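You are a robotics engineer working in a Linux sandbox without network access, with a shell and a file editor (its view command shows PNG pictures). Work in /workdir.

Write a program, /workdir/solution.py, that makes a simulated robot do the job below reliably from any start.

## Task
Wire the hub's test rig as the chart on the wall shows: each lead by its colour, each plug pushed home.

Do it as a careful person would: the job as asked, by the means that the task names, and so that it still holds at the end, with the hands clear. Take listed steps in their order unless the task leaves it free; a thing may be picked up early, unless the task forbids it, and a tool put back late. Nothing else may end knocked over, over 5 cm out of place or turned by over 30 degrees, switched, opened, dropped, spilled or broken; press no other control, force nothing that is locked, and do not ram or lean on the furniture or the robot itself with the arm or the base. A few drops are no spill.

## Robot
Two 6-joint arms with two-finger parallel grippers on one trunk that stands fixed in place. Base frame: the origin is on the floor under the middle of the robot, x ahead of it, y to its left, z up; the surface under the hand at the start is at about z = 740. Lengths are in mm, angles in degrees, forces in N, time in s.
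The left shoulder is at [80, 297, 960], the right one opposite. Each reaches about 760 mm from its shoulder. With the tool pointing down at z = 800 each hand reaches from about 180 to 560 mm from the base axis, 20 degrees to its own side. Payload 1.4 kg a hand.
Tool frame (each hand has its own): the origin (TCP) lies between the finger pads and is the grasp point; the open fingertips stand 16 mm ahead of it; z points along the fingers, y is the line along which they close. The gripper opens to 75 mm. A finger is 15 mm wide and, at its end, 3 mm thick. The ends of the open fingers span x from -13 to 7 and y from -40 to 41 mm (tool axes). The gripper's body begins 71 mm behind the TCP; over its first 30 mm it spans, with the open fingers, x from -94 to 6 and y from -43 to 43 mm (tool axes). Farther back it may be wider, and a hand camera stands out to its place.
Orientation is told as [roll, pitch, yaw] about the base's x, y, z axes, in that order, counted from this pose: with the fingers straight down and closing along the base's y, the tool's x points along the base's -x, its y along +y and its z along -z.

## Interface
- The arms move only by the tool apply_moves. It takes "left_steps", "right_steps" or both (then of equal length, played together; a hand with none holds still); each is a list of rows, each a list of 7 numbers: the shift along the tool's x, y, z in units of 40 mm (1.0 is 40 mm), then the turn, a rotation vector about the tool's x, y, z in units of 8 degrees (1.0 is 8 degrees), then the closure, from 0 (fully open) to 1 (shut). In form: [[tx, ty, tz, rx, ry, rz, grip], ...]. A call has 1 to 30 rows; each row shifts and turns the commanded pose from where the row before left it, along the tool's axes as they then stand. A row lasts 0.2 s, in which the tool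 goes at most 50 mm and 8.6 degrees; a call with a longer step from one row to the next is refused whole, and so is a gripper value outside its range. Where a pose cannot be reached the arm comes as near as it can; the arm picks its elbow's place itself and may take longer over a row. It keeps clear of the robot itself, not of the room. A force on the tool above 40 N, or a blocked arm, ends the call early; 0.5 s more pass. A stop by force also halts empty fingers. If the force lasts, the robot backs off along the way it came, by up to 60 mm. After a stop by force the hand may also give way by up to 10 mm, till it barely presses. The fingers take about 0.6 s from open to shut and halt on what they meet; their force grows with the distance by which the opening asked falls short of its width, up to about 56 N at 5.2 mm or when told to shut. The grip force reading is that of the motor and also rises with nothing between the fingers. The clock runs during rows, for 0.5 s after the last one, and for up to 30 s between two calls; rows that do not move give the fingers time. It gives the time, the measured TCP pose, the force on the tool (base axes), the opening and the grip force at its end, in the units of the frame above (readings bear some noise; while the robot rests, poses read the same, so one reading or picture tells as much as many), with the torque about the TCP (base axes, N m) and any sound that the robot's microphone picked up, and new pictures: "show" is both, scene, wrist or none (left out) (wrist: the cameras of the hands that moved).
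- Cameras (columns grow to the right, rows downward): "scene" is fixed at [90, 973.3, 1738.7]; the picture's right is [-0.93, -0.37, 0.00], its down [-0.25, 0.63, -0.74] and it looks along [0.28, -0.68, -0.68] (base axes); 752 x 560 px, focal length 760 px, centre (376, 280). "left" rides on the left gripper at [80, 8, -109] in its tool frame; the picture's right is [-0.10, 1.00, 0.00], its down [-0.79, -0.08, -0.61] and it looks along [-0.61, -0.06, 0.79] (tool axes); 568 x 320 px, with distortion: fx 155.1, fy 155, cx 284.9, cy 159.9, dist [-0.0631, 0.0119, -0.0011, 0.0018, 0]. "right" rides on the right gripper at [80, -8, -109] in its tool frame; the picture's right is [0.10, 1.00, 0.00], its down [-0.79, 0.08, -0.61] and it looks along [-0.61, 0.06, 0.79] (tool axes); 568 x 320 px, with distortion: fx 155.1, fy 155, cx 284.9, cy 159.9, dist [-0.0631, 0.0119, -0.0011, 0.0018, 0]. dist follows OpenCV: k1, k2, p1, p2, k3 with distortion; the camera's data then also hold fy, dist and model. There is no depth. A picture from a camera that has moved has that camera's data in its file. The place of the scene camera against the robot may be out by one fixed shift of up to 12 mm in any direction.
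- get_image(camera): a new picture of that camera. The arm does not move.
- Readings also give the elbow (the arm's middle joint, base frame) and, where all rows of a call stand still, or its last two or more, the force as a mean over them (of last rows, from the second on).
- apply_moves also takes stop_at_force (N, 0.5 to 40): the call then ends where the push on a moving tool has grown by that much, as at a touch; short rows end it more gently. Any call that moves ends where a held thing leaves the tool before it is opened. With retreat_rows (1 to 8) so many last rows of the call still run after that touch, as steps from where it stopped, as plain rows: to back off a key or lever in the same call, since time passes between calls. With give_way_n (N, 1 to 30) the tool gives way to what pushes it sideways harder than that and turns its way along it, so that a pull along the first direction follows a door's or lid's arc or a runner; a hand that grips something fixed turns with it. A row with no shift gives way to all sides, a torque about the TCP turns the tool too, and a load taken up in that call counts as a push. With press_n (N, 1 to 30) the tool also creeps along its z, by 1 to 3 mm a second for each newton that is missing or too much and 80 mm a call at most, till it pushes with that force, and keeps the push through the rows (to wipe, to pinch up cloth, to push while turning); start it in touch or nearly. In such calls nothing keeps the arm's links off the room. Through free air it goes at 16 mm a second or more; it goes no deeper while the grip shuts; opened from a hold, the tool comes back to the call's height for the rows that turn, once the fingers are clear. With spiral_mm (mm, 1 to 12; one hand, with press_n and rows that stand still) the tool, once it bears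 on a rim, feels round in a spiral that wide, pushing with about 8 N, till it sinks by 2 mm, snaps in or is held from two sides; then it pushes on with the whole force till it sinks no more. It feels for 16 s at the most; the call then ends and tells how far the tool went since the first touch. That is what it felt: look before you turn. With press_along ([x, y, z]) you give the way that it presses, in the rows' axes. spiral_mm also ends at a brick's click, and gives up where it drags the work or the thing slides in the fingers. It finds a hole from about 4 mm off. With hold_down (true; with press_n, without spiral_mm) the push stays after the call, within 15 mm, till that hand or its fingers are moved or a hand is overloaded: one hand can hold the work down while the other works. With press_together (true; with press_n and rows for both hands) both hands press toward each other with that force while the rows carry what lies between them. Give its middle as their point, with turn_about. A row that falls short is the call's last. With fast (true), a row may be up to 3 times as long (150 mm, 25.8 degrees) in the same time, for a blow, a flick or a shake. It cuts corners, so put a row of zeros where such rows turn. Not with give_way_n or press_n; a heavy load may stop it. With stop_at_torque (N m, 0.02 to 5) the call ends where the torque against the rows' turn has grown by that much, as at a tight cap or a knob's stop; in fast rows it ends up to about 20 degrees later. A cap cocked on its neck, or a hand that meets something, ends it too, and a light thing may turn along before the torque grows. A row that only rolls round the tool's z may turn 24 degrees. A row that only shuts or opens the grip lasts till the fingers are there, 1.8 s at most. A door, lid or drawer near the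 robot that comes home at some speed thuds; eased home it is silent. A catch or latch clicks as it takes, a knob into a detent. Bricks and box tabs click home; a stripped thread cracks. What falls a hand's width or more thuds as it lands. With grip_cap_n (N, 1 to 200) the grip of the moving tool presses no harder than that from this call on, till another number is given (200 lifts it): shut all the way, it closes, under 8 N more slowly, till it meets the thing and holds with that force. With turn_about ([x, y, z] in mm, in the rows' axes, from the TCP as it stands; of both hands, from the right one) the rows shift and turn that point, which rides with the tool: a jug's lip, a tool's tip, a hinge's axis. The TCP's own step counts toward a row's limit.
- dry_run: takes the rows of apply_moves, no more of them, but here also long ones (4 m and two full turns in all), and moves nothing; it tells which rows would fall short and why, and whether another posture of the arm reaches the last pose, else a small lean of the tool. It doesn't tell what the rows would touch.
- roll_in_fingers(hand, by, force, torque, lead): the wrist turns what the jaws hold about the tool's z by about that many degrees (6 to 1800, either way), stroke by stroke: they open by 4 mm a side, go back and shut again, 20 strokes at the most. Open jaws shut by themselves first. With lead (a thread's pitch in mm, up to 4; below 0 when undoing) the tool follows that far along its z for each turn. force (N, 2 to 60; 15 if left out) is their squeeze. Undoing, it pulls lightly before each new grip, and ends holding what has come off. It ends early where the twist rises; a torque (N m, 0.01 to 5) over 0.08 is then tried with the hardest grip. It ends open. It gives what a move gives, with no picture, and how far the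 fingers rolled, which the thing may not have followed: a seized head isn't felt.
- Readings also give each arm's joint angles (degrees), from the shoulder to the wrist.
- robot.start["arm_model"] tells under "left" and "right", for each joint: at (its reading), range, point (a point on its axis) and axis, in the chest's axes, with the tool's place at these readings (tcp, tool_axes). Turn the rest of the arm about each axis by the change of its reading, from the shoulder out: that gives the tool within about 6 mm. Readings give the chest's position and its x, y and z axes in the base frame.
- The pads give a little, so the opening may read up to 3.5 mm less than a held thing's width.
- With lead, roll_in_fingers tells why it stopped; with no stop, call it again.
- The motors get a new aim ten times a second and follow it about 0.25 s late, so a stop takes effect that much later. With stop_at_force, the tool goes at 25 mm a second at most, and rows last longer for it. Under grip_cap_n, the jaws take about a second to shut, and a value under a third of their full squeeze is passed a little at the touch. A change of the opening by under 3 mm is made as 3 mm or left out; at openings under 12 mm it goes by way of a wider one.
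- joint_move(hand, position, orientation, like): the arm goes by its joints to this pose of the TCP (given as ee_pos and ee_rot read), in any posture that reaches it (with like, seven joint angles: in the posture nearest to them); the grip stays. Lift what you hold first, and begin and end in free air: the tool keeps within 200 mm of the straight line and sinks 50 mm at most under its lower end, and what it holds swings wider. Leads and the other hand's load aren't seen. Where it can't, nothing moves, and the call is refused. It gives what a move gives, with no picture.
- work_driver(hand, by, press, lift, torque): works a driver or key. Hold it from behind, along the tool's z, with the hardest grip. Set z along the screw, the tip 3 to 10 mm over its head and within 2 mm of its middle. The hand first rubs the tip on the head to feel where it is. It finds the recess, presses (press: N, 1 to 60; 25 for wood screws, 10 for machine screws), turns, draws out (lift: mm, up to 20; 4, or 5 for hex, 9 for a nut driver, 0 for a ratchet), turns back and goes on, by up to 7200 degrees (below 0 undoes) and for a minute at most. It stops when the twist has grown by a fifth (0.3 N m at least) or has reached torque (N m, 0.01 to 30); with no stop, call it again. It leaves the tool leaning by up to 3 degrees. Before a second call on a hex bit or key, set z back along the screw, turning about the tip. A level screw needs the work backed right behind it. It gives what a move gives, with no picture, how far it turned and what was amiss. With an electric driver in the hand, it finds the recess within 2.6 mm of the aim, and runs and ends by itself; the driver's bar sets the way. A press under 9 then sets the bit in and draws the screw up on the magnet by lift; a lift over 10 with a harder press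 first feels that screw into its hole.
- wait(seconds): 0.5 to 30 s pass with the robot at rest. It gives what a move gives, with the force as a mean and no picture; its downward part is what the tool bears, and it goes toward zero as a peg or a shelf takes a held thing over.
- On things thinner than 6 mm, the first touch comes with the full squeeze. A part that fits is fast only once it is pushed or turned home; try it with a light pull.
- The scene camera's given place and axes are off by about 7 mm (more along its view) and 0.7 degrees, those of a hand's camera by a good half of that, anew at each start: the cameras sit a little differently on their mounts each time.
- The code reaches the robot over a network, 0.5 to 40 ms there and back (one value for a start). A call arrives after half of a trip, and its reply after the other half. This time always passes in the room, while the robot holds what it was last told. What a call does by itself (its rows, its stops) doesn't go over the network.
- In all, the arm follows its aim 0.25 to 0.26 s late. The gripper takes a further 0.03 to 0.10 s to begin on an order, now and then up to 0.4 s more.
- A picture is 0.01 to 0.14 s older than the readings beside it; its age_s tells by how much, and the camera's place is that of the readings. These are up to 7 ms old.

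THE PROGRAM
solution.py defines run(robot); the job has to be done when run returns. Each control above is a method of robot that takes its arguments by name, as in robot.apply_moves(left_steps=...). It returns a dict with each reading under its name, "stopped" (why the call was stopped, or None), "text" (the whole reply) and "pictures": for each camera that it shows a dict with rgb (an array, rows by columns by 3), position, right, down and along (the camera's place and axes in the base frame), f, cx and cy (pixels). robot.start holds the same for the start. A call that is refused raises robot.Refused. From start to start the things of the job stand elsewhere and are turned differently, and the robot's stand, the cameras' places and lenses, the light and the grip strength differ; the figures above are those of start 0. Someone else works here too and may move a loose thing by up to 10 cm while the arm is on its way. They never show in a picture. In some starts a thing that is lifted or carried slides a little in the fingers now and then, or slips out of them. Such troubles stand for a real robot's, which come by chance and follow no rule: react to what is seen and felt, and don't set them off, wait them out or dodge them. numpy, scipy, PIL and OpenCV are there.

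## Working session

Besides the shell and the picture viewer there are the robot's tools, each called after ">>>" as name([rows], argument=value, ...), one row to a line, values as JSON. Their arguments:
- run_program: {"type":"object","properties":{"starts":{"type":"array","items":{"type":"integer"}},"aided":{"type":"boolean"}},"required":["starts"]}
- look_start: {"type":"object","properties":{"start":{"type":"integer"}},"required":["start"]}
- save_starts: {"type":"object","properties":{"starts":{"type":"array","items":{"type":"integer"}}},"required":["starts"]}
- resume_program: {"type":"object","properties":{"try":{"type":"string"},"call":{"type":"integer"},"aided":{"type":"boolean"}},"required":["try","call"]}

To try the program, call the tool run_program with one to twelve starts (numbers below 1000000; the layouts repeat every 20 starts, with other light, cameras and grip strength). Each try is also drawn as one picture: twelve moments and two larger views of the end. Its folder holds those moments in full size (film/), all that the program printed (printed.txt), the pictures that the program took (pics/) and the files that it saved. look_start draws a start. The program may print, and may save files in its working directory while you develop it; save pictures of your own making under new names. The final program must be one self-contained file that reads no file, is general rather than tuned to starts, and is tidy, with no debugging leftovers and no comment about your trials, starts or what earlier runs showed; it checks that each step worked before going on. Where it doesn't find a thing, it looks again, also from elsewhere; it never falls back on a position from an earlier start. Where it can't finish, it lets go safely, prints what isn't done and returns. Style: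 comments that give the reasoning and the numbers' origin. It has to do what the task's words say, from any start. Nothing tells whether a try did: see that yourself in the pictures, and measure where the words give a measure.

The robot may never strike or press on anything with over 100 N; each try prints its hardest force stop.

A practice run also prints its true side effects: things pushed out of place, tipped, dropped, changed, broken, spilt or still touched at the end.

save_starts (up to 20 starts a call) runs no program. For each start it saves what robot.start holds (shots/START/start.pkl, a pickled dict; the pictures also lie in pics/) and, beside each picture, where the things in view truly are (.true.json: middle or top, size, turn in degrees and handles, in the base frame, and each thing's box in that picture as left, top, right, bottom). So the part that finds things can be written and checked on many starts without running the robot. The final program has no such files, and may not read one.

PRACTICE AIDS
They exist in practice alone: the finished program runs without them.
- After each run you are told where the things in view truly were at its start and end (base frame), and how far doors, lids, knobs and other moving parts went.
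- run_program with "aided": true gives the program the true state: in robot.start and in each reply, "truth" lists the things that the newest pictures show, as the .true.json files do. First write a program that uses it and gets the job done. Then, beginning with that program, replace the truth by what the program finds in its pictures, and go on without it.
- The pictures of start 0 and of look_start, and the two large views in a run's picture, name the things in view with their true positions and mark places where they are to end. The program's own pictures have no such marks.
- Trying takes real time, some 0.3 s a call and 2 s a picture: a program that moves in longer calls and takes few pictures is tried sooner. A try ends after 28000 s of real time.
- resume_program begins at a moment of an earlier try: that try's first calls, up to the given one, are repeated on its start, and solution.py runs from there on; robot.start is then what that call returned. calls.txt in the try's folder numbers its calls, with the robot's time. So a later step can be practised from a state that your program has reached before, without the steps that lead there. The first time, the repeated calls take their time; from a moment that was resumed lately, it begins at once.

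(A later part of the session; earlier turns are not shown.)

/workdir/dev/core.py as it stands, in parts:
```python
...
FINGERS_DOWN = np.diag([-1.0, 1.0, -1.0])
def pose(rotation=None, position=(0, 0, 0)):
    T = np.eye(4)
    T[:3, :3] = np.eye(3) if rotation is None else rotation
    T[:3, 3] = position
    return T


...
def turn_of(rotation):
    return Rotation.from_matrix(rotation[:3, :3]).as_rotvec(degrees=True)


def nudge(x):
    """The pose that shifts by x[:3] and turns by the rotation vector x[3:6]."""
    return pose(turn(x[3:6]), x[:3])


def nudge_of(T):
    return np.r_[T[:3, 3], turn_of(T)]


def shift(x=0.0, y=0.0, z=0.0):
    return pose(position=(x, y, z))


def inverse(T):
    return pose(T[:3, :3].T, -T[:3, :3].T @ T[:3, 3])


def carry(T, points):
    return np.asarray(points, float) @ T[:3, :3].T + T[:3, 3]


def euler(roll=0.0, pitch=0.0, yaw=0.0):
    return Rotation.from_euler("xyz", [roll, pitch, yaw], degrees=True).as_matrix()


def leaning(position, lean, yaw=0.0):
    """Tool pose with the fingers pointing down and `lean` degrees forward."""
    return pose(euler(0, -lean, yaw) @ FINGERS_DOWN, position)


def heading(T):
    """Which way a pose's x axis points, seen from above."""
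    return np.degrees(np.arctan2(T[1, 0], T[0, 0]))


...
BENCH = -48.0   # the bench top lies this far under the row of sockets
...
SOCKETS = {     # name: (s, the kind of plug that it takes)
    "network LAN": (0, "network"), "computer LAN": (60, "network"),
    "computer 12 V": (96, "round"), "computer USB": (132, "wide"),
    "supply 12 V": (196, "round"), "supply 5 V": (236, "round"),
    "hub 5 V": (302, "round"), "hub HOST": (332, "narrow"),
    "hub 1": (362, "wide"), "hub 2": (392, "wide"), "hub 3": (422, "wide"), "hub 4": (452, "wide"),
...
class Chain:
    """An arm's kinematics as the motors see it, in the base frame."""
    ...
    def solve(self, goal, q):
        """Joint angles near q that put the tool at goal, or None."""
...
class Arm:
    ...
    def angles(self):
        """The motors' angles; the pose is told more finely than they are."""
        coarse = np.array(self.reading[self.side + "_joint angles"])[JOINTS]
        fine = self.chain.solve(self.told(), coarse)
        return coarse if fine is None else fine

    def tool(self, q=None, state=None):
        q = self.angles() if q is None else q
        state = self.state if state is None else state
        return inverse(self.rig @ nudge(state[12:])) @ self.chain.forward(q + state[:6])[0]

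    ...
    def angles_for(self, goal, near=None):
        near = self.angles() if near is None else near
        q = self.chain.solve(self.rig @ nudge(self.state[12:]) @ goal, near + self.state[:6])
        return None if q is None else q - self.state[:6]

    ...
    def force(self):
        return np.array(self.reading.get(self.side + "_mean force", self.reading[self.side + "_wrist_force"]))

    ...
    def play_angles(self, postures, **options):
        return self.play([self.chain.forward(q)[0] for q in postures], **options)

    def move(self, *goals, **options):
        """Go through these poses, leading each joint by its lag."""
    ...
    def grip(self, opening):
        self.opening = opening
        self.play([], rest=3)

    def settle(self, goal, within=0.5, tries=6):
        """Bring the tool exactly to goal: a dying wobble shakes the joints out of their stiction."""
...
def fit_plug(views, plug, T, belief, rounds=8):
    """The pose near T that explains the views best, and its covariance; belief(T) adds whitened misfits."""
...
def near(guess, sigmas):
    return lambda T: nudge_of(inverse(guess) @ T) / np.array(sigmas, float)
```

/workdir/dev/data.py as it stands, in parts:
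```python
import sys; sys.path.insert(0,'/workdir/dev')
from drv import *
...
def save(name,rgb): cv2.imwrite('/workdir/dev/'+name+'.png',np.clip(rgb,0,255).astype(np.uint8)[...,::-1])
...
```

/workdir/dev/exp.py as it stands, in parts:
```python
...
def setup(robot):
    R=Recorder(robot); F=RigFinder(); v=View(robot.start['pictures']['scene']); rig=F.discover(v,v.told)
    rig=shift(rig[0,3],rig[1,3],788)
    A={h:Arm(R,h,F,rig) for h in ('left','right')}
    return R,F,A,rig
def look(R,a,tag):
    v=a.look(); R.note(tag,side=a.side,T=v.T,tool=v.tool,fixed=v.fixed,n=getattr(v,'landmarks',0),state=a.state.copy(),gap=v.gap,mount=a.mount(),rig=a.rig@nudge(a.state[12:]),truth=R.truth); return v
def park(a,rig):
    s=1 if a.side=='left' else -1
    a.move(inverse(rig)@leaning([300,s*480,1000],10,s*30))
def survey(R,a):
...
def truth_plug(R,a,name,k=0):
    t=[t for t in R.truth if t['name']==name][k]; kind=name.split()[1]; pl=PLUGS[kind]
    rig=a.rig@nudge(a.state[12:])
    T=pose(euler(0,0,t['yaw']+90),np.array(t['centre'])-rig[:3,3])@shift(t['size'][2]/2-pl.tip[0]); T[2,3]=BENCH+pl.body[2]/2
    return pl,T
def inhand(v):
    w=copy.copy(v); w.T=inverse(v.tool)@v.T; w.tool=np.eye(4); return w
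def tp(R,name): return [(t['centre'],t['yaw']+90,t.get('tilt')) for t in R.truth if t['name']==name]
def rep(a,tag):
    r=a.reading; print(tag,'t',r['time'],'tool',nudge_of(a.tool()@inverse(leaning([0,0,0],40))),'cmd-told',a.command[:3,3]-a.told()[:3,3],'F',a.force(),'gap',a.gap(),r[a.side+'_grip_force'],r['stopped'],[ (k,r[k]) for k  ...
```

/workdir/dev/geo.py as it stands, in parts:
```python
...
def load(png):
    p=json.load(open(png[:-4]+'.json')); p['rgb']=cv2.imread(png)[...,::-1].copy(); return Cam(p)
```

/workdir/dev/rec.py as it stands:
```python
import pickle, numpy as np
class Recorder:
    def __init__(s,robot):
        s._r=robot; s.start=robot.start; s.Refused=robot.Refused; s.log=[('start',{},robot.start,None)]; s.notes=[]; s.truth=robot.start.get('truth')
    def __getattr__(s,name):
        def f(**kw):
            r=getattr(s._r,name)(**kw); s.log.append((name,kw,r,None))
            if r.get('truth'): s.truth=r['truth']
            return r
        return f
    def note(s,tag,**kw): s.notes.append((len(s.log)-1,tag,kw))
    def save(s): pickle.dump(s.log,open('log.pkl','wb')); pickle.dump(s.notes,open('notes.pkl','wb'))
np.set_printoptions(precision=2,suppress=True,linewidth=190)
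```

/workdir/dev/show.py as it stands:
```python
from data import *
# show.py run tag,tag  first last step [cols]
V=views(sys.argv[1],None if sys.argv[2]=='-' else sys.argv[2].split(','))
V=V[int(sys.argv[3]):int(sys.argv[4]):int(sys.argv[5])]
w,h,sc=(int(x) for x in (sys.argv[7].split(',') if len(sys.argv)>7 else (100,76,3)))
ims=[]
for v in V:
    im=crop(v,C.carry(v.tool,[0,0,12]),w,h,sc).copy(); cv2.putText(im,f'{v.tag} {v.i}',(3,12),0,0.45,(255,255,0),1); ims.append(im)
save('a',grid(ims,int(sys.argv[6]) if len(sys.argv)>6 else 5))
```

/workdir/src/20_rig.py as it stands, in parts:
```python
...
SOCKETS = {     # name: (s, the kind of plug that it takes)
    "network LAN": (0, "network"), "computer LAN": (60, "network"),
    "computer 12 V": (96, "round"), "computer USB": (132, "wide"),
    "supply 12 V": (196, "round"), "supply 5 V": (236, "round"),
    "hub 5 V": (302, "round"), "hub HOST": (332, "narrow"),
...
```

```bash
cd /workdir; cat >> dev/exp.py <<'E'
K=np.radians([80,80,80,10,10,10])*1000   # N mm / deg
def jac(a,q,point):
    "d(point in rig frame)/dq, mm per degree; point in tool frame"
    return np.transpose([(carry(a.tool(q+0.01*e),point)-carry(a.tool(q),point))/0.01 for e in np.eye(6)])
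def lead(a,q,point,F): return jac(a,q,point).T@np.array(F,float)*180/np.pi/K
def felt(a,point):
    q=a.angles(); d=a.chain.solve(a.command,q)-q; A=jac(a,q,point).T*180/np.pi/K[:,None]
    return np.linalg.lstsq(A/a.LAG[:,None],d/a.LAG,rcond=None)[0]
def pick(R,a,name,k,lean=40,back=25):
    pl,T=truth_plug(R,a,name,k); T=T@shift(-10); print(name,nudge_of(T),tp(R,name))
    hold=leaning([-back,0,17.2-pl.body[2]/2],lean)
    a.grip(pl.body[1]+14); V=[]
    for d in ((35,25,30),(35,-25,30),(5,0,25)):
        a.move(T@shift(*d)@hold); V.append(look(R,a,'hover'))
    T,cov,P=fit_plug(V,pl,T,near(T,[8,6,.7,2,2,6]),12); print('fit',nudge_of(T),np.sqrt(cov.diagonal()))
    T=pose(euler(0,0,heading(T)),[T[0,3],T[1,3],BENCH+pl.body[2]/2])
    a.settle(T@shift(z=10)@hold,1,2); V.append(look(R,a,'above'))
    a.move(T@hold); v=look(R,a,'down'); print('goal',(T@hold)[:3,3],'is',v.tool[:3,3])
    a.grip(0); rep(a,'shut'); v=look(R,a,'shut'); H=inverse(v.tool)@T
    H[1,3]=0.3; print('H',nudge_of(hold@H))
    a.move(T@shift(z=25)@hold); v=look(R,a,'lift')
    H2,cov,P=fit_plug([inhand(v)],pl,H,near(H,[.3,.5,.5,2,1,2])); print('inhand',nudge_of(hold@H2),np.sqrt(cov.diagonal()))
    return pl,H2
E
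cat > solution.py <<'E'
import sys; sys.path.insert(0,'/workdir/dev')
from exp import *
def run(robot):
    R,F,A,rig=setup(robot); sys.stdout=open('out.txt','w')
    try:
        park(A['right'],rig); a=A['left']; survey(R,a)
        for name,k,sock in (('white round plug',0,'supply 5 V'),('grey wide plug',0,'computer USB'),('orange network plug',0,'network LAN'),('green wide plug',0,'hub 2')):
            pl,H=pick(R,a,name,k); S=shift(0,-SOCKETS[sock][0],0)
            a.move(shift(z=30)@a.tool(),S@shift(-45)@inverse(H)); v=look(R,a,'far')
            a.move(S@shift(-pl.tip[0]-10)@inverse(H)); v=look(R,a,'near')
            G=S@shift(-pl.tip[0]-2.5)@inverse(H)
            for _ in range(2):
                a.settle(G,.6,2); v=look(R,a,'near'); print('plug',nudge_of(inverse(S)@v.tool@H),tp(R,name)[k:k+1])
            tip=carry(H,[pl.tip[0],0,0]); q0=a.angles_for(S@shift(-pl.tip[0])@inverse(H))
            for f in range(2,32,3):
                a.play_angles([q0+lead(a,q0,tip,[f,0,0])],step=8,rest=2); v=look(R,a,'push'); p=nudge_of(inverse(S)@v.tool@H)
                print(f,'felt',felt(a,tip),'read',a.force(),'plug',p,tp(R,name)[k:k+1])
                t=a.reading['text']
                for l in t.split('\n'):
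                    if ':' not in l or 'sound' in l or 'reach' in l or 'stopped' in l or 'click' in l: print('   >>',l)
                if a.reading['stopped'] or abs(p[2])>5 or abs(p[1])>5: break
            a.play_angles([a.angles()],step=10,rest=2); rep(a,'relax')
            a.grip(pl.body[1]+8); look(R,a,'open')
            a.move(shift(-10,0,30)@a.tool()); look(R,a,'after'); print(tp(R,name))
        a.move(leaning([-150,-100,100],20))
    finally: R.save(); sys.stdout.flush()
E
```

```text
(no output)
```

>>> run_program(starts=[0], aided=true)

```text
start 0: the program ran to its end; ended at 226 s after 175 calls; force stops 0; side effects: none; picture: runs/009_start0/film.png
truly, at the start (base frame, mm): black test lead middle [289.0, 411.0, 743.0]; black round plug middle [388.0, 429.0, 745.0], turned -90.0 degrees; black round plug middle [377.0, 388.0, 745.0], turned -89.0 degrees; orange test lead middle [282.0, 359.0, 744.0]; orange network plug middle [377.0, 343.0, 746.0], turned -110.0 degrees; orange network plug middle [363.0, 305.0, 746.0], turned -113.0 degrees; grey test lead middle [278.0, 231.0, 742.0]; grey wide plug middle [388.0, 227.0, 744.0], turned -103.0 degrees; grey narrow plug middle [378.0, 188.0, 743.0], turned -103.0 degrees; white test lead middle [353.0, 138.0, 742.0]; white round plug middle [448.0, 129.0, 745.0], turned -107.0 degrees; white round plug middle [437.0, 91.0, 745.0], turned -107.0 degrees; green test lead middle [252.0, 79.0, 742.0]; green wide plug middle [362.0, 73.0, 744.0], turned -103.0 degrees; green narrow plug middle [352.0, 35.0, 743.0], turned -103.0 degrees; red test lead middle [314.0, -99.0, 743.0]
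truly, at the end (base frame, mm): black test lead middle [369.0, 460.0, 748.0]; black round plug middle [446.0, 430.0, 745.0], turned -132.0 degrees; black round plug middle [441.0, 389.0, 746.0], turned -140.0 degrees; orange test lead middle [351.0, 417.0, 758.0]; orange network plug middle [474.0, 437.0, 788.0], turned -90.0 degrees; orange network plug middle [361.0, 303.0, 746.0], turned -149.0 degrees; grey test lead middle [331.0, 295.0, 744.0]; grey wide plug middle [461.0, 301.0, 744.0], turned -101.0 degrees; white test lead middle [365.0, 172.0, 743.0]; white round plug middle [466.0, 198.0, 745.0], turned -91.0 degrees; white round plug middle [438.0, 93.0, 745.0], turned -123.0 degrees; green test lead middle [354.0, 105.0, 743.0]; green wide plug middle [468.0, 51.0, 744.0], turned -126.0 degrees; green narrow plug middle [366.0, -10.0, 743.0], turned -150.0 degrees; red test lead middle [314.0, -99.0, 743.0]; red wide plug middle [410.0, -44.0, 744.0], turned -68.0 degrees
```

```bash
cd /workdir; cut -c1-200 runs/009_start0/out.txt
```

```text
fingers True [  0.19   0.17   0.41  -1.07   0.26   4.38  -0.26  -3.28   1.56  -0.06   0.45   0.05 -10.68  -0.81  -4.52   0.09   0.6   -0.19]
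white round plug [ -38.78 -306.02  -43.2     0.      0.    -17.  ] [([448.0, 129.0, 745.0], -17.0, 90), ([437.0, 91.0, 745.0], -17.0, 90)]
fit [ -39.81 -307.23  -39.53   -3.02   -7.72  -17.72] [0.27 0.09 0.24 1.27 0.39 0.19]
goal [ -63.63 -299.66  -30.8 ] is [ -62.91 -298.76  -30.27]
shut t 34.1 tool [ -62.81 -298.86  -30.86   -0.09   -0.22  -17.58] cmd-told [-3.82  0.34 -5.51] F [1.19 0.27 2.13] gap 4.2 55.4 None []
H [-0.7   0.3  -0.18  0.09  0.26 -0.02]
inhand [-0.76  0.34 -0.72  0.17  0.24  0.08] [0.3  0.27 0.37 1.98 0.67 0.58]
plug [-21.52   0.38  -5.9    0.66   2.27  -0.4 ] [([471.0, 201.0, 785.0], -1.0, 97)]
plug [-21.38   0.43  -5.66   0.28   2.43  -0.61] [([471.0, 201.0, 785.0], -2.0, 96)]
2 felt [ 5.78 -0.04 -2.98] read [-5.06 -0.17  1.96] plug [-21.38   0.41  -5.51   0.31   2.6   -0.61] [([471.0, 201.0, 785.0], -2.0, 96)]
relax t 60.1 tool [ -46.48 -236.17    8.28    0.09    2.56   -0.85] cmd-told [1.4 0.5 0.3] F [-0.78 -0.54  0.91] gap 4.4 56.1 None []
[([466.0, 198.0, 745.0], -1.0, 90), ([438.0, 93.0, 745.0], -32.0, 90)]
grey wide plug [ -98.89 -207.92  -44.2     0.      0.    -13.  ] [([388.0, 227.0, 744.0], -13.0, 90)]
fit [ -90.27 -210.81  -43.47    7.78   -3.15  -10.34] [0.29 0.13 0.19 0.86 0.31 0.27]
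goal [-114.84 -206.25  -30.8 ] is [-114.06 -206.09  -29.85]
shut t 79.4 tool [-113.58 -205.29  -29.53   -0.2    -0.41  -10.46] cmd-told [-1.2  -0.61 -3.72] F [-0.92 -0.13  1.32] gap 14.8 55.9 None []
H [-1.32  0.3  -1.39  0.1   0.4   0.03]
inhand [-1.17 -0.27  0.03 -0.87  1.77 -0.22] [0.29 0.3  0.23 1.08 0.56 0.63]
plug [-10.67   0.72  -1.41  -0.15   0.27   0.07] [([468.0, 306.0, 785.0], -1.0, 91)]
plug [-11.11  -0.26  -0.1    0.06   0.25   0.02] [([468.0, 305.0, 787.0], 0.0, 93)]
2 felt [ 3.6   0.02 -1.77] read [-3.84 -0.22 -0.23] plug [-10.71  -0.24  -0.28   0.03   0.38   0.  ] [([468.0, 305.0, 787.0], 0.0, 93)]
5 felt [ 6.72  0.04 -2.07] read [-6.45 -0.02 -2.34] plug [-10.53  -0.25  -0.15   0.03   0.38   0.  ] [([469.0, 305.0, 787.0], 0.0, 93)]
8 felt [ 7.65 -0.04  0.09] read [-8.45 -0.18 -1.99] plug [-8.66 -0.25 -0.28  0.02  0.    0.02] [([470.0, 305.0, 787.0], 0.0, 93)]
11 felt [10.61 -0.01  0.04] read [-9.25  0.09 -2.57] plug [-8.36 -0.3  -0.31 -0.02 -0.02  0.06] [([471.0, 305.0, 787.0], 0.0, 93)]
14 felt [0. 0. 0.] read [-12.8    0.16  -4.66] plug [-17.16  -0.6   -5.91  -0.04   2.37   0.07] [([463.0, 305.0, 782.0], 0.0, 94)]
   >> stopped in row 6 (left hand): the arm was blocked; the commanded pose is now the measured one
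relax t 113.0 tool [ -35.81 -132.62   10.62    0.81   -0.9     0.31] cmd-told [-5.1  0.  -2.8] F [-0.17  0.24  0.63] gap 14.6 56.0 None []
[([460.0, 300.0, 744.0], -6.0, 90)]
orange network plug [-109.82  -92.42  -42.75    0.      0.    -20.  ] [([377.0, 343.0, 746.0], -20.0, 90), ([364.0, 305.0, 746.0], -23.0, 90)]
fit [-108.6   -95.93  -41.75    3.21   -6.16  -19.18] [0.24 0.1  0.19 0.79 0.33 0.24]
goal [-132.18  -87.63  -30.8 ] is [-120.75  -86.45  -30.3 ]
shut t 132.3 tool [-119.75  -86.15  -29.69    0.9    -2.84  -19.37] cmd-told [-15.33  -1.41  -4.67] F [0.06 0.12 2.17] gap 12.8 56.3 None []
H [-11.72   0.3   -1.46  -1.31   2.63   0.03]
inhand [-11.49   0.72  -0.4   -2.11   3.69   0.82] [0.3  0.23 0.25 1.58 0.56 0.52]
plug [-16.49   0.61  -0.1   -0.11   0.66   0.53] [([471.0, 437.0, 788.0], 0.0, 91)]
plug [-15.83   0.53  -0.2   -0.21   0.4    0.41] [([471.0, 437.0, 788.0], 0.0, 91)]
2 felt [ 4.32  0.2  -2.72] read [-4.61  0.41 -0.25] plug [-15.11   0.46  -0.18  -0.49   0.21   0.79] [([472.0, 437.0, 788.0], 0.0, 91)]
5 felt [ 6.51  0.05 -1.75] read [-8.44  0.27 -0.64] plug [-14.64   0.36  -0.21  -0.38   0.2    0.93] [([472.0, 437.0, 788.0], 0.0, 91)]
8 felt [ 9.28  0.08 -1.61] read [-7.54  0.93 -2.48] plug [-14.37   0.26  -0.21  -0.46   0.16   1.01] [([473.0, 437.0, 788.0], 0.0, 91)]
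11 felt [11.75 -0.01 -1.09] read [-12.98   0.47  -1.65] plug [-13.89   0.27  -0.19  -0.44   0.07   1.02] [([473.0, 437.0, 788.0], 0.0, 91)]
14 felt [0. 0. 0.] read [-14.43   0.91  -2.04] plug [-14.53   0.62  -0.12  -0.6    0.48   1.34] [([474.0, 437.0, 788.0], 0.0, 91)]
   >> stopped in row 6 (left hand): the arm was blocked; the commanded pose is now the measured one
relax t 166.1 tool [-28.6   -0.65  11.56   1.47  -3.28   0.46] cmd-told [-0.1  0.1 -0.1] F [ 1.37  0.62 -0.62] gap 12.8 56.0 None []
[([474.0, 437.0, 788.0], 0.0, 91), ([361.0, 303.0, 746.0], -59.0, 90)]
green wide plug [-123.36 -361.89  -44.2     0.      0.    -13.  ] [([362.0, 73.0, 744.0], -13.0, 90)]
fit [-123.66 -362.94  -42.34    1.42   -7.66  -10.03] [0.3  0.13 0.24 1.1  0.43 0.29]
goal [-148.27 -358.52  -30.8 ] is [-144.24 -359.97  -30.84]
shut t 187.0 tool [-143.27 -359.75  -30.18   -0.56   -1.63  -10.28] cmd-told [-4.03 -0.18 -3.24] F [-0.29  0.25  2.36] gap 14.6 56.1 None []
H [-5.41  0.3  -1.05  0.37  1.7   0.14]
inhand [-5.55  0.26 -1.42  0.58 -3.5  -0.62] [0.29 0.28 0.27 1.01 0.58 0.49]
plug [-18.7    0.76  -1.21   1.02   1.11  -0.92] [([469.0, 46.0, 789.0], 0.0, 84)]
plug [-17.76   0.24  -1.18   0.72   0.78  -0.74] [([470.0, 45.0, 789.0], 0.0, 87)]
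2 felt [ 3.93 -0.41 -2.02] read [-5.49  0.81  1.63] plug [-17.71   0.32  -1.13   0.86   0.82  -0.97] [([470.0, 45.0, 789.0], 0.0, 87)]
5 felt [ 6.43 -0.42 -1.68] read [-5.69 -0.44  2.16] plug [-17.09   0.33  -1.22   0.96   0.53  -1.24] [([471.0, 45.0, 789.0], 0.0, 87)]
8 felt [ 9.14 -0.48 -1.59] read [-6.62 -0.84  0.55] plug [-16.51   0.25  -1.28   0.92   0.38  -1.24] [([472.0, 45.0, 789.0], 0.0, 87)]
11 felt [11.68 -0.45 -1.21] read [-11.48   0.76   0.15] plug [-16.02   0.29  -1.35   0.91   0.17  -1.25] [([472.0, 45.0, 789.0], 0.0, 87)]
14 felt [14.29 -0.41 -0.78] read [-12.82   0.2   -0.31] plug [-15.75   0.29  -1.36   0.87   0.11  -1.22] [([472.0, 45.0, 789.0], 0.0, 87)]
17 felt [0. 0. 0.] read [-15.19  -0.08  -1.12] plug [-21.4    3.11  -3.4    1.22   1.84  -1.46] [([468.0, 47.0, 788.0], -1.0, 89)]
   >> stopped in row 5 (left hand): the arm was blocked; the commanded pose is now the measured one
relax t 221.2 tool [ -38.5  -389.47   13.79    0.66    5.05   -0.8 ] cmd-told [-0.9  0.4 -0.6] F [-0.93 -0.13  0.54] gap 14.6 56.6 None []
[([468.0, 51.0, 744.0], -36.0, 90)]
```

```bash
cd /workdir/dev; cat > t1.py <<'E'
from data import *
L=pickle.load(open(f'/workdir/runs/{sys.argv[1]}/log.pkl','rb'))
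st=L[0][2]; ch=C.Chain(st,'left'); J=C.JOINTS
told=lambda r:C.pose(C.euler(*r['left_ee_rot'])@C.FINGERS_DOWN,r['left_ee_pos'])
cmd=told(st); D=[]
for i,(n,kw,r,_) in enumerate(L):
    if n=='apply_moves' and 'left_steps' in kw:
        for row in kw['left_steps']: cmd=cmd@C.nudge(np.r_[np.array(row[:3])*40,np.array(row[3:6])*8])
        e=cmd[:3,3]-told(r)[:3,3]
        x=[l for l in r['text'].split('\n') if 'reach' in l or 'stopped' in l or 'sound' in l or 'hear' in l]
        if np.linalg.norm(e)>12 or x: print(i,len(kw['left_steps']),e,round(np.linalg.norm(e),1),C.turn_of(C.inverse(told(r))@cmd),r['left_ee_pos'],x)
        if r['stopped']: cmd=told(r)
E
python t1.py 009_start0 | cut -c1-260; python show.py 009_start0 down,near,push,after 0 42 1 7 70,60,3
```

```text
19 7 [  7.86 -11.84  -9.19] 16.9 [ 1.8  -1.76  1.47] [463.5, 160.4, 790.2] []
38 21 [18.59 -1.44  6.79] 19.8 [-0.14 -3.96 -1.1 ] [446.5, 203.0, 792.6] []
41 21 [18.65 -0.9   7.97] 20.3 [-0.55 -4.16 -1.  ] [446.7, 203.3, 793.0] []
43 4 [25.89 -2.23 13.76] 29.4 [-0.3  -5.76 -1.36] [447.3, 203.2, 793.4] []
76 5 [16.43 -0.24 10.12] 19.3 [-0.27 -3.63 -0.  ] [456.9, 306.3, 796.4] []
78 6 [35.63  0.01 26.21] 44.2 [-0.72 -8.48 -0.2 ] [457.9, 305.9, 797.3] []
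80 6 [52.05 -0.8  45.12] 68.9 [ -1.02 -13.08  -0.23] [460.5, 306.5, 797.1] []
82 6 [68.65 -0.69 64.63] 94.3 [ -1.45 -17.98  -0.28] [461.5, 306.3, 797.8] []
84 6 [95.38 -0.08 92.56] 132.9 [ -2.17 -25.93  -0.34] [450.9, 305.5, 791.6] ['stopped in row 6 (left hand): the arm was blocked; the commanded pose is now the measured one']
89 2 [-15.1    0.14  -5.62] 16.1 [0.33 3.31 0.05] [457.9, 305.4, 832.2] []
92 4 [-17.07  -0.48  -7.03] 18.5 [ 1.74  3.35 -0.93] [409.8, 364.6, 783.2] []
96 2 [-16.1   -1.25  -0.35] 16.2 [ 1.42  2.92 -0.91] [376.5, 353.3, 780.4] []
98 21 [-13.14   0.    -2.18] 13.3 [ 0.85  2.86 -0.9 ] [372.6, 351.6, 765.5] []
99 21 [-12.04   0.44   0.24] 12.1 [ 0.94  2.39 -0.69] [361.1, 351.0, 761.8] []
101 1 [-14.33  -1.11  -4.07] 14.9 [ 1.39  2.49 -0.92] [370.4, 352.1, 753.1] []
103 3 [-15.33  -1.41  -4.67] 16.1 [ 1.58  2.69 -0.9 ] [371.4, 352.4, 753.7] []
107 6 [-8.36  5.9  -7.38] 12.6 [-0.4   2.34 -0.34] [441.2, 436.7, 800.5] []
117 5 [16.7   1.44  9.57] 19.3 [-0.29 -3.16  1.74] [463.8, 436.6, 795.8] []
119 6 [34.    3.63 25.32] 42.6 [-0.89 -7.54  3.05] [464.7, 436.4, 796.1] []
121 6 [50.22  5.24 42.1 ] 65.7 [ -1.6  -11.84   4.5 ] [465.7, 436.2, 796.7] []
123 6 [65.17  5.94 60.26] 89.0 [ -2.24 -16.13   5.86] [466.9, 436.3, 797.2] []
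125 6 [83.    5.65 82.05] 116.8 [ -2.81 -21.54   7.99] [464.0, 436.8, 795.2] ['stopped in row 6 (left hand): the arm was blocked; the commanded pose is now the measured one']
153 21 [13.96 -1.9   0.54] 14.1 [ 0.54 -1.38 -2.32] [455.0, 47.0, 802.0] []
156 21 [13.81 -0.52  1.57] 13.9 [ 0.27 -1.15 -2.24] [456.0, 46.5, 801.9] []
158 4 [22.05 -2.06  8.36] 23.7 [ 0.17 -3.6  -2.55] [456.4, 46.7, 802.1] []
160 5 [39.34 -4.25 20.83] 44.7 [ 0.16 -7.41 -4.69] [457.6, 47.0, 802.4] []
162 5 [55.7  -5.59 34.42] 65.7 [  0.23 -11.31  -6.6 ] [459.1, 47.3, 802.8] []
164 5 [71.74 -5.92 49.76] 87.5 [  0.18 -15.18  -8.68] [460.2, 47.5, 802.6] []
166 5 [86.81 -5.48 65.67] 109.0 [  0.06 -19.13 -10.76] [461.4, 47.8, 802.8] []
168 5 [110.76  -4.78  85.21] 139.8 [ -0.36 -25.42 -13.91] [452.8, 48.8, 800.3] ['stopped in row 5 (left hand): the arm was blocked; the commanded pose is now the measured one']
```

View /workdir/dev/a.png

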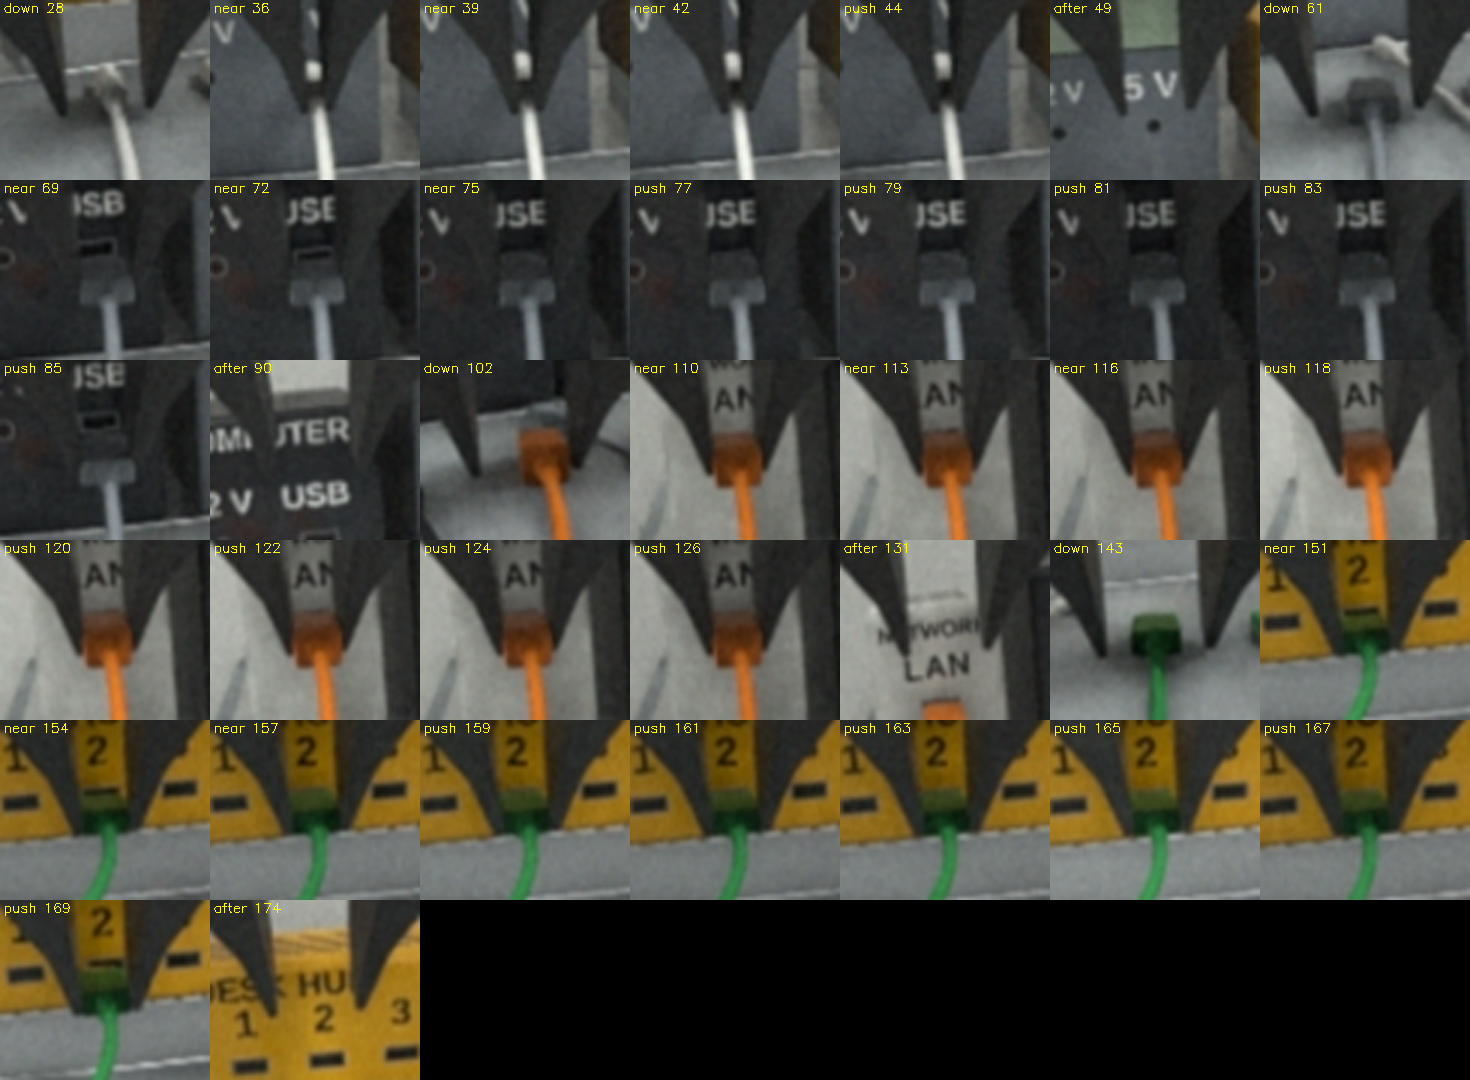

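```bash
cd /workdir; cat > solution.py <<'E'
import sys; sys.path.insert(0,'/workdir/dev')
from exp import *
import pickle
def run(robot):
    L=pickle.load(open('/workdir/runs/009_start0/log.pkl','rb')); rows=L[168][1]['left_steps']; print(np.array(rows))
    def say(r):
        t=robot.get_image(camera='left')['truth']
        print(r['left_ee_pos'],r['left_ee_rot'],r.get('left_mean force'),r['left_joint angles'],[(x['centre'],x['tilt']) for x in t if x['name']=='green wide plug'],[l for l in r['text'].split('\n') if not l.startswith(('left_','right_','chest','time','left j'))])
        return r['stopped']
    for k in range(4):
        if say(robot.apply_moves(left_steps=rows,give_way_n=30)): break
E
```

```text
(no output)
```

>>> resume_program(try="009_start0", call=166, aided=true)

```text
start 0: the program ran to its end; ended at 220 s after 2 calls; force stops 0; side effects: rig green lead a is still touched; picture: runs/010_start0/film.png
truly, at the start (base frame, mm): black test lead middle [289.0, 411.0, 743.0]; black round plug middle [388.0, 429.0, 745.0], turned -90.0 degrees; black round plug middle [377.0, 388.0, 745.0], turned -89.0 degrees; orange test lead middle [282.0, 359.0, 744.0]; orange network plug middle [377.0, 343.0, 746.0], turned -110.0 degrees; orange network plug middle [363.0, 305.0, 746.0], turned -113.0 degrees; grey test lead middle [278.0, 231.0, 742.0]; grey wide plug middle [388.0, 227.0, 744.0], turned -103.0 degrees; grey narrow plug middle [378.0, 188.0, 743.0], turned -103.0 degrees; white test lead middle [353.0, 138.0, 742.0]; white round plug middle [448.0, 129.0, 745.0], turned -107.0 degrees; white round plug middle [437.0, 91.0, 745.0], turned -107.0 degrees; green test lead middle [252.0, 79.0, 742.0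]; green wide plug middle [362.0, 73.0, 744.0], turned -103.0 degrees; green narrow plug middle [352.0, 35.0, 743.0], turned -103.0 degrees; red test lead middle [314.0, -99.0, 743.0]
truly, at the end (base frame, mm): black test lead middle [369.0, 460.0, 748.0]; black round plug middle [446.0, 430.0, 745.0], turned -132.0 degrees; black round plug middle [441.0, 389.0, 746.0], turned -140.0 degrees; orange test lead middle [351.0, 417.0, 758.0]; orange network plug middle [474.0, 437.0, 788.0], turned -90.0 degrees; orange network plug middle [361.0, 303.0, 746.0], turned -149.0 degrees; grey test lead middle [331.0, 295.0, 744.0]; grey wide plug middle [461.0, 301.0, 744.0], turned -101.0 degrees; grey narrow plug middle [379.0, 185.0, 743.0], turned -126.0 degrees; white test lead middle [365.0, 172.0, 744.0]; white round plug middle [466.0, 198.0, 745.0], turned -91.0 degrees; white round plug middle [438.0, 93.0, 745.0], turned -123.0 degrees; green test lead middle [355.0, 93.0, 756.0]; green wide plug middle [467.0, 48.0, 788.0], turned -91.0 degrees; green narrow plug middle [366.0, -9.0, 743.0], turned -149.0 degrees; red test lead middle [314.0, -99.0, 743.0]
[[-0.19 -0.01  0.02 -0.01 -0.17 -0.1   1.  ]
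 [-0.19 -0.01  0.03 -0.01 -0.17 -0.1   1.  ]
 [-0.19 -0.01  0.03 -0.01 -0.17 -0.1   1.  ]
 [ 0.    0.    0.    0.    0.    0.    1.  ]
 [ 0.    0.    0.    0.    0.    0.    1.  ]]
[452.6, 49.0, 800.3] [3.6, -33.1, -6.5] [-16.5, 0.4, -1.34] [37.1, 37.4, 0.0, 100.3, 14.7, 109.4, 26.8] [([467.0, 48.0, 788.0], 89)] ['stops so far: 3', 'stopped in row 5 (left hand): the arm was blocked; the commanded pose is now the measured one']
```

```bash
cd /workdir; cat > solution.py <<'E'
import sys; sys.path.insert(0,'/workdir/dev')
from exp import *
import pickle
def run(robot):
    def say(r):
        t=robot.get_image(camera='left')['truth']
        print(r['time'],r['left_ee_pos'],r['left_ee_rot'],r.get('left_mean force'),r['left_joint angles'],[(x['centre'],x['tilt']) for x in t if x['name']=='green wide plug'],[l for l in r['text'].split('\n') if not l.startswith(('left_','right_','chest','time','left j'))])
        return r['stopped']
    say(robot.start)
    for f in (16,20,24,28):
        if say(robot.apply_moves(left_steps=[[0,0,0,0,-.05,-.03,1]]*10+[[0]*6+[1]]*3,press_n=f,press_along=[-.77,0,.64],hold_down=True)): break
E
```

```text
(no output)
```

>>> resume_program(try="009_start0", call=166, aided=true)

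```text
start 0: the program ran to its end; ended at 226 s after 7 calls; force stops 1, the hardest at 40 N; side effects: rig green lead a is still touched; picture: runs/011_start0/film.png
truly, at the start (base frame, mm): black test lead middle [289.0, 411.0, 743.0]; black round plug middle [388.0, 429.0, 745.0], turned -90.0 degrees; black round plug middle [377.0, 388.0, 745.0], turned -89.0 degrees; orange test lead middle [282.0, 359.0, 744.0]; orange network plug middle [377.0, 343.0, 746.0], turned -110.0 degrees; orange network plug middle [363.0, 305.0, 746.0], turned -113.0 degrees; grey test lead middle [278.0, 231.0, 742.0]; grey wide plug middle [388.0, 227.0, 744.0], turned -103.0 degrees; grey narrow plug middle [378.0, 188.0, 743.0], turned -103.0 degrees; white test lead middle [353.0, 138.0, 742.0]; white round plug middle [448.0, 129.0, 745.0], turned -107.0 degrees; white round plug middle [437.0, 91.0, 745.0], turned -107.0 degrees; green test lead middle [252.0, 79.0, 742.0]; green wide plug middle [362.0, 73.0, 744.0], turned -103.0 degrees; green narrow plug middle [352.0, 35.0, 743.0], turned -103.0 degrees; red test lead middle [314.0, -99.0, 743.0]
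truly, at the end (base frame, mm): black test lead middle [369.0, 460.0, 748.0]; black round plug middle [446.0, 430.0, 745.0], turned -132.0 degrees; black round plug middle [441.0, 389.0, 746.0], turned -140.0 degrees; orange test lead middle [351.0, 417.0, 758.0]; orange network plug middle [474.0, 437.0, 788.0], turned -90.0 degrees; orange network plug middle [361.0, 303.0, 746.0], turned -149.0 degrees; grey test lead middle [331.0, 295.0, 744.0]; grey wide plug middle [461.0, 301.0, 744.0], turned -101.0 degrees; grey narrow plug middle [379.0, 185.0, 743.0], turned -126.0 degrees; white test lead middle [365.0, 172.0, 744.0]; white round plug middle [466.0, 198.0, 745.0], turned -91.0 degrees; white round plug middle [438.0, 93.0, 745.0], turned -123.0 degrees; green test lead middle [364.0, 92.0, 755.0]; green wide plug middle [477.0, 45.0, 788.0], turned -91.0 degrees; green narrow plug middle [366.0, -11.0, 743.0], turned -150.0 degrees; red test lead middle [314.0, -99.0, 743.0]
217.8 [461.6, 48.0, 802.8] [3.4, -35.3, -5.6] [-13.02, 0.37, -0.73] [36.9, 37.5, 0.0, 100.3, 12.7, 110.6, 27.0] [([472.0, 45.0, 789.0], 87)] ['stops so far: 2']
221.0 [467.7, 48.3, 802.0] [3.4, -35.9, -5.2] [-24.24, 3.67, 4.3] [36.5, 38.3, 0.0, 99.5, 12.1, 110.8, 26.8] [([478.0, 45.0, 788.0], 88)] ['heard: snap', 'stops so far: 2']
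224.1 [468.9, 49.0, 800.8] [3.8, -35.9, -5.8] [-31.02, 5.16, 9.79] [36.5, 38.6, 0.0, 99.3, 11.9, 110.9, 26.3] [([478.0, 45.0, 788.0], 90)] ['stops so far: 2']
225.6 [462.7, 46.9, 799.7] [3.3, -33.9, -6.7] None [36.5, 38.6, 0.0, 98.8, 13.9, 109.1, 25.9] [([477.0, 45.0, 788.0], 91)] ['stops so far: 3, the hardest at 40 N', 'stopped in row 5 (left hand): the force on the tool passed its limit at 40 N (the readings are from after the stop); the commanded pose is now the measured one']
```

```bash
cd /workdir; cat > solution.py <<'E'
import sys,time; sys.path.insert(0,'/workdir/dev')
from exp import *
import pickle,re
def run(robot):
    R,F,A,rig=setup(robot); sys.stdout=open('out.txt','w'); a=A['left']; park(A['right'],rig); out=[]
    def rows(P):
        c=a.command; o=[]
        for g in P: d=nudge_of(inverse(c)@g); o.append(list(d[:3]/40)+list(d[3:]/8)+[0]); c=g
        return o
    t=time.time()
    for lean in (0,20,30,40):
      for yaw in (-90,-45,0,45,90):
        for y in (480,300,150,0,-100):
          for z in (758,800):
            P=[leaning([400,y,850],lean,yaw)]+[leaning([400-8*k,y,z],lean,yaw) for k in range(29)]
            r=robot.dry_run(left_steps=rows(P)); out.append((lean,yaw,y,z,r['text']))
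    print(time.time()-t,r.keys()); print(out[170]); print(out[0]); pickle.dump((out,robot.start),open('dry.pkl','wb'))
    for d in (2,30):
        g=shift(d,0,-d)@a.told(); 
        rpy=Rotation.from_matrix(g[:3,:3]@FINGERS_DOWN).as_euler('xyz',degrees=True)
        r=robot.joint_move(hand='left',position=g[:3,3].tolist(),orientation=rpy.tolist(),like=a.reading['left_joint angles']); a.reading=r; a.command=g
        print(r['text'][:300]); print(g[:3,3],rpy)
        a.settle(a.tool(),9,1); print(nudge_of(inverse(a.told())@a.command))
    sys.stdout.flush()
E
```

```text
(no output)
```

>>> run_program(starts=[0])

```text
start 0: the program ran to its end; ended at 18 s after 205 calls; force stops 0; side effects: none; picture: runs/012_start0/film.png
truly, at the start (base frame, mm): black test lead middle [289.0, 411.0, 743.0]; black round plug middle [388.0, 429.0, 745.0], turned -90.0 degrees; black round plug middle [377.0, 388.0, 745.0], turned -89.0 degrees; orange test lead middle [282.0, 359.0, 744.0]; orange network plug middle [377.0, 343.0, 746.0], turned -110.0 degrees; orange network plug middle [363.0, 305.0, 746.0], turned -113.0 degrees; grey test lead middle [278.0, 231.0, 742.0]; grey wide plug middle [388.0, 227.0, 744.0], turned -103.0 degrees; grey narrow plug middle [378.0, 188.0, 743.0], turned -103.0 degrees; white test lead middle [353.0, 138.0, 742.0]; white round plug middle [448.0, 129.0, 745.0], turned -107.0 degrees; white round plug middle [437.0, 91.0, 745.0], turned -107.0 degrees; green test lead middle [252.0, 79.0, 742.0]; green wide plug middle [362.0, 73.0, 744.0], turned -103.0 degrees; green narrow plug middle [352.0, 35.0, 743.0], turned -103.0 degrees; red test lead middle [314.0, -99.0, 743.0]
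truly, at the end (base frame, mm): black test lead middle [289.0, 411.0, 743.0]; black round plug middle [388.0, 429.0, 745.0], turned -90.0 degrees; black round plug middle [377.0, 388.0, 745.0], turned -89.0 degrees; orange test lead middle [282.0, 359.0, 744.0]; orange network plug middle [377.0, 343.0, 746.0], turned -110.0 degrees; orange network plug middle [363.0, 305.0, 746.0], turned -113.0 degrees; grey test lead middle [278.0, 231.0, 742.0]; grey wide plug middle [388.0, 227.0, 744.0], turned -103.0 degrees; grey narrow plug middle [378.0, 188.0, 743.0], turned -103.0 degrees; white test lead middle [353.0, 138.0, 742.0]; white round plug middle [448.0, 129.0, 745.0], turned -107.0 degrees; white round plug middle [437.0, 91.0, 745.0], turned -107.0 degrees; green test lead middle [252.0, 79.0, 742.0]; green wide plug middle [362.0, 73.0, 744.0], turned -103.0 degrees; green narrow plug middle [352.0, 35.0, 743.0], turned -103.0 degrees; red test lead middle [314.0, -99.0, 743.0]
```

```bash
cd /workdir; cut -c1-900 runs/012_start0/out.txt
```

```text
95.12747263908386 dict_keys(['stopped', 'text', 'left hand would fall short', 'pictures'])
(40, 0, 480, 758, "left hand would fall short: row 27, 28, 29, 30 (row 27: the arm would meet the robot's body; short by 8.0 mm and 0.0 degrees; no clear posture reaches the last pose from here; it does with the tool turned by [-23.0, 0.0, -19.0] degrees about the base axes)")
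(0, -90, 480, 758, 'left hand would fall short: row 14, 15, 16, 17, 18, 19, 20, 21, 22, 23, 24, 25, 26, 27, 28, 29, 30 (row 14: joint 6 at its end (1 is at the shoulder); short by 9.0 mm and 0.0 degrees; no clear posture reaches the last pose from here)')
time: 8.0
left_ee_pos: [294.3, 262.0, 1030.5]
left_ee_rot: [-0.9, -0.2, 0.1]
left_wrist_force: [-1.1, -0.2, -0.2]
left_wrist_torque: [-0.01, 0.04, 0.01]
left_opening: 75.0
left_grip_force: 0.2
left_joint angles: [7.2, 2.6, 0.0, 90.4, 86.7, 89.1, 7.3]
left_elbow: [92.1, 295.9, 1224.2]
right_ee_pos: [
[ 296.1  261.8 1028.6] [-0.9 -0.2  0. ]
[ 0.2   0.18 -1.1   0.   -0.1   0.  ]
time: 13.6
left_ee_pos: [323.3, 260.3, 1003.8]
left_ee_rot: [-1.0, -0.6, 0.1]
left_wrist_force: [-3.1, -0.1, -0.7]
left_wrist_torque: [0.0, -0.02, 0.03]
left_opening: 75.0
left_grip_force: 0.1
left_joint angles: [6.8, 7.8, 0.0, 90.8, 80.7, 89.1, 7.0]
left_elbow: [114.9, 293.1, 1222.2]
right_ee_pos: 
[324.5 261.8 999.4] [-0.9 -0.1  0.1]
[ 0.29 -0.32 -1.3   0.   -0.19  0.3 ]
```

```bash
cd /workdir/dev; cat > t1.py <<'E'
from data import *
import re
out,st=pickle.load(open('/workdir/runs/012_start0/dry.pkl','rb')); ch=C.Chain(st,'left')
tab={}; B=[]
for lean,yaw,y,z,t in out:
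    m=re.search(r'\(row (\d+): ([^;]*);',t)
    if m:
        k=int(m[1]); x=400-8*(k-2); w=m[2]; c='B' if 'body' in w else 'J'+w[6] if w.startswith('joint') else w[:12]
        tab[lean,yaw,y,z]=f'{x}{c}'
        if c=='B' and k>2:
            q=ch.solve(C.leaning([x+4,y,z],lean,yaw),np.array([20,20,130,20,90,20.]))
            T=C.leaning([x+4,y,z],lean,yaw)
            B.append(np.r_[lean,yaw,y,z,x+4,q if q is not None else np.zeros(6),C.carry(T,[80,8,-109]),C.carry(T,[-42,0,-167])])
    else: tab[lean,yaw,y,z]='-'
for lean in (0,20,30,40):
    for yaw in (-90,-45,0,45,90):
        print(lean,yaw,'|'.join(' '.join(f'{tab[lean,yaw,y,z]:>7}' for z in (758,800)) for y in (480,300,150,0,-100)))
np.set_printoptions(precision=0)
print(np.array(B)[::4])
E
python t1.py
```

```text
0 -90   304J6   304J6|   224B    224B|   224B    224B|   216B    224B|  408J4   408J4
0 -45    200B    200B|   208B    208B|   208B    208B|   208B    208B|  408J4   408J4
0 0       -       -|   200B    208B|      -       -|      -       -|  408J4   408J4
0 45       -       -|   208B    208B|   208B    208B|   208B    208B|   208B    208B
0 90       -       -|   216B    224B|  248J6   248J6|  408J6   408J6|  408J6   408J6
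20 -90   408J6   408J6|   224B    224B|   224B    224B|   216B    224B|   216B    224B
20 -45    200B    184B|   256B    224B|   256B    224B|   256B    224B|   256B    224B
20 0    184B    184B|   296B    232B|   296B    184B|   296B    184B|   296B    184B
20 45    264B    176B|   264B    224B|   272B    224B|   264B    216B|  408J4   408J4
20 90    176B       -|   216B    224B|  376J6   376J6|  408J6   408J6|  408J4   408J4
30 -90   408J6   408J6|   224B    224B|   224B    224B|   216B    224B|   216B    224B
30 -45    200B    184B|   264B    264B|   264B    264B|   264B    264B|   264B    264B
30 0    192B    192B|   304B    312B|   304B    312B|   304B    304B|   304B    304B
30 45    280B    280B|   280B    280B|   280B    280B|   280B    280B|  408J4   408J4
30 90    176B    176B|   216B    224B|  408J6   408J6|  408J6   408J6|  408J4   408J4
40 -90   408J6   408J6|  224J6   224J6|   216B    216B|   216B    216B|   216B    216B
40 -45   200J6   200J6|   264B    272B|   264B    272B|   264B    272B|   272B    264B
40 0    200B    200B|   312B    312B|   312B    312B|   312B    312B|   312B    312B
40 45    280B    280B|   280B    280B|   280B    280B|   280B    280B|  408J4   408J4
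40 90    216B    216B|  224J6   224J6|  408J6   408J6|  408J4   408J4|  408J4   408J4
[[   0.  -90.  300.  758.  228.   15.    8.  158.   14.   90.  -75.  236.  380.  867.  228.  258.  925.]
 [   0.  -90.    0.  758.  220.   65.   40.  105.   35.   90.  -25.  228.   80.  867.  220.  -42.  925.]
 [   0.  -45.  300.  758.  212.   10.   10.  155.   15.   90.  -35.  161.  362.  867.  242.  270.  925.]
 [   0.  -45.    0.  758.  212.   61.   40.  105.   35.   90.   16.  161.   62.  867.  242.  -30.  925.]
 [   0.   45.  300.  758.  212.  -10.   10.  155.   15.   90.   35.  150.  249.  867.  242.  330.  925.]
 [   0.   45.    0.  758.  212.   56.   31.  121.   28.   90.  101.  150.  -51.  867.  242.   30.  925.]
 [   0.   90.  300.  758.  220.  -15.    7.  160.   14.   90.   75.  212.  220.  867.  220.  342.  925.]
 [  20.  -90.  150.  758.  228.   39.   11.  152.    4.   75.  -50.  236.  262.  833.  228.  168.  929.]
 [  20.  -90. -100.  758.  220.   67.   42.  101.   19.   82.  -21.  228.   12.  833.  220.  -82.  929.]
 [  20.  -45.  300.  758.  260.   -3.    7.  158.    1.   75.  -47.  186.  385.  833.  248.  312.  929.]
 [  20.  -45.    0.  758.  260.   57.   30.  122.    8.   94.   11.  186.   85.  833.  248.   12.  929.]
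 [  20.    0.  480.  758.  188.  -58.   11.  152.    6.   73.  -56.   76.  488.  833.  170.  480.  929.]
 [  20.    0.  150.  758.  300.   34.   19.  140.    3.  101.   32.  188.  158.  833.  282.  150.  929.]
 [  20.    0. -100.  758.  300.   61.   51.   82.   37.  107.   59.  188.  -92.  833.  282. -100.  929.]
 [  20.   45.  300.  758.  268.    3.    8.  156.    2.  105.   46.  183.  226.  833.  256.  288.  929.]
 [  20.   45.    0.  758.  268.   58.   38.  106.   40.  110.  103.  183.  -74.  833.  256.  -12.  929.]
 [  20.   90.  300.  800.  228.    5.   -6.  154.   34.  110.   96.  220.  188.  875.  228.  282.  971.]
 [  30.  -90.  150.  800.  228.   32.   -3.  154.   11.   65.  -54.  236.  274.  854.  228.  197.  966.]
 [  30.  -90. -100.  800.  228.   65.   32.  110.   11.   78.  -22.  236.   24.  854.  228.  -53.  966.]
 [  30.  -45.  300.  800.  268.  -10.   -8.  159.   11.   66.  -51.  186.  393.  854.  235.  333.  966.]
 [  30.  -45.    0.  800.  268.   57.   19.  130.    2.   96.   10.  186.   93.  854.  235.   33.  966.]
 [  30.    0.  480.  800.  196.  -63.   -1.  153.   14.   64.  -60.   72.  488.  854.  149.  480.  966.]
 [  30.    0.  150.  800.  316.   35.    9.  143.    3.  107.   32.  192.  158.  854.  269.  150.  966.]
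 [  30.    0. -100.  800.  308.   63.   44.   86.   35.  116.   60.  184.  -92.  854.  261. -100.  966.]
 [  30.   45.  300.  800.  284.    9.   -4.  156.   10.  114.   50.  191.  218.  854.  251.  267.  966.]
 [  30.   45.    0.  800.  284.   60.   37.   98.   53.  119.  107.  191.  -82.  854.  251.  -33.  966.]
 [  30.   90.  300.  800.  228.   15.   -1.  152.   38.  119.  107.  220.  176.  854.  228.  253.  966.]
 [  40.  -90.    0.  800.  220.   55.   14.  143.  -11.   68.  -28.  228.  131.  832.  220.   75.  955.]
 [  40.  -45.  300.  800.  276.  -18.   -7.  162.    4.   55.  -56.  189.  399.  832.  223.  353.  955.]
 [  40.  -45.    0.  800.  276.   56.   17.  139.  -16.   97.    9.  189.   99.  832.  223.   53.  955.]
 [  40.    0.  480.  800.  204.  -68.   -1.  156.    8.   53.  -63.   73.  488.  832.  129.  480.  955.]
 [  40.    0.  150.  800.  316.   39.    6.  152.  -11.  114.   32.  185.  158.  832.  241.  150.  955.]
 [  40.    0. -100.  800.  316.   65.   43.   92.   26.  126.   59.  185.  -92.  832.  241. -100.  955.]
 [  40.   45.  300.  800.  284.   17.   -5.  161.    3.  124.   55.  185.  213.  832.  231.  247.  955.]
 [  40.   45.    0.  800.  284.   64.   42.   93.   60.  127.  114.  185.  -87.  832.  231.  -53.  955.]]
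```

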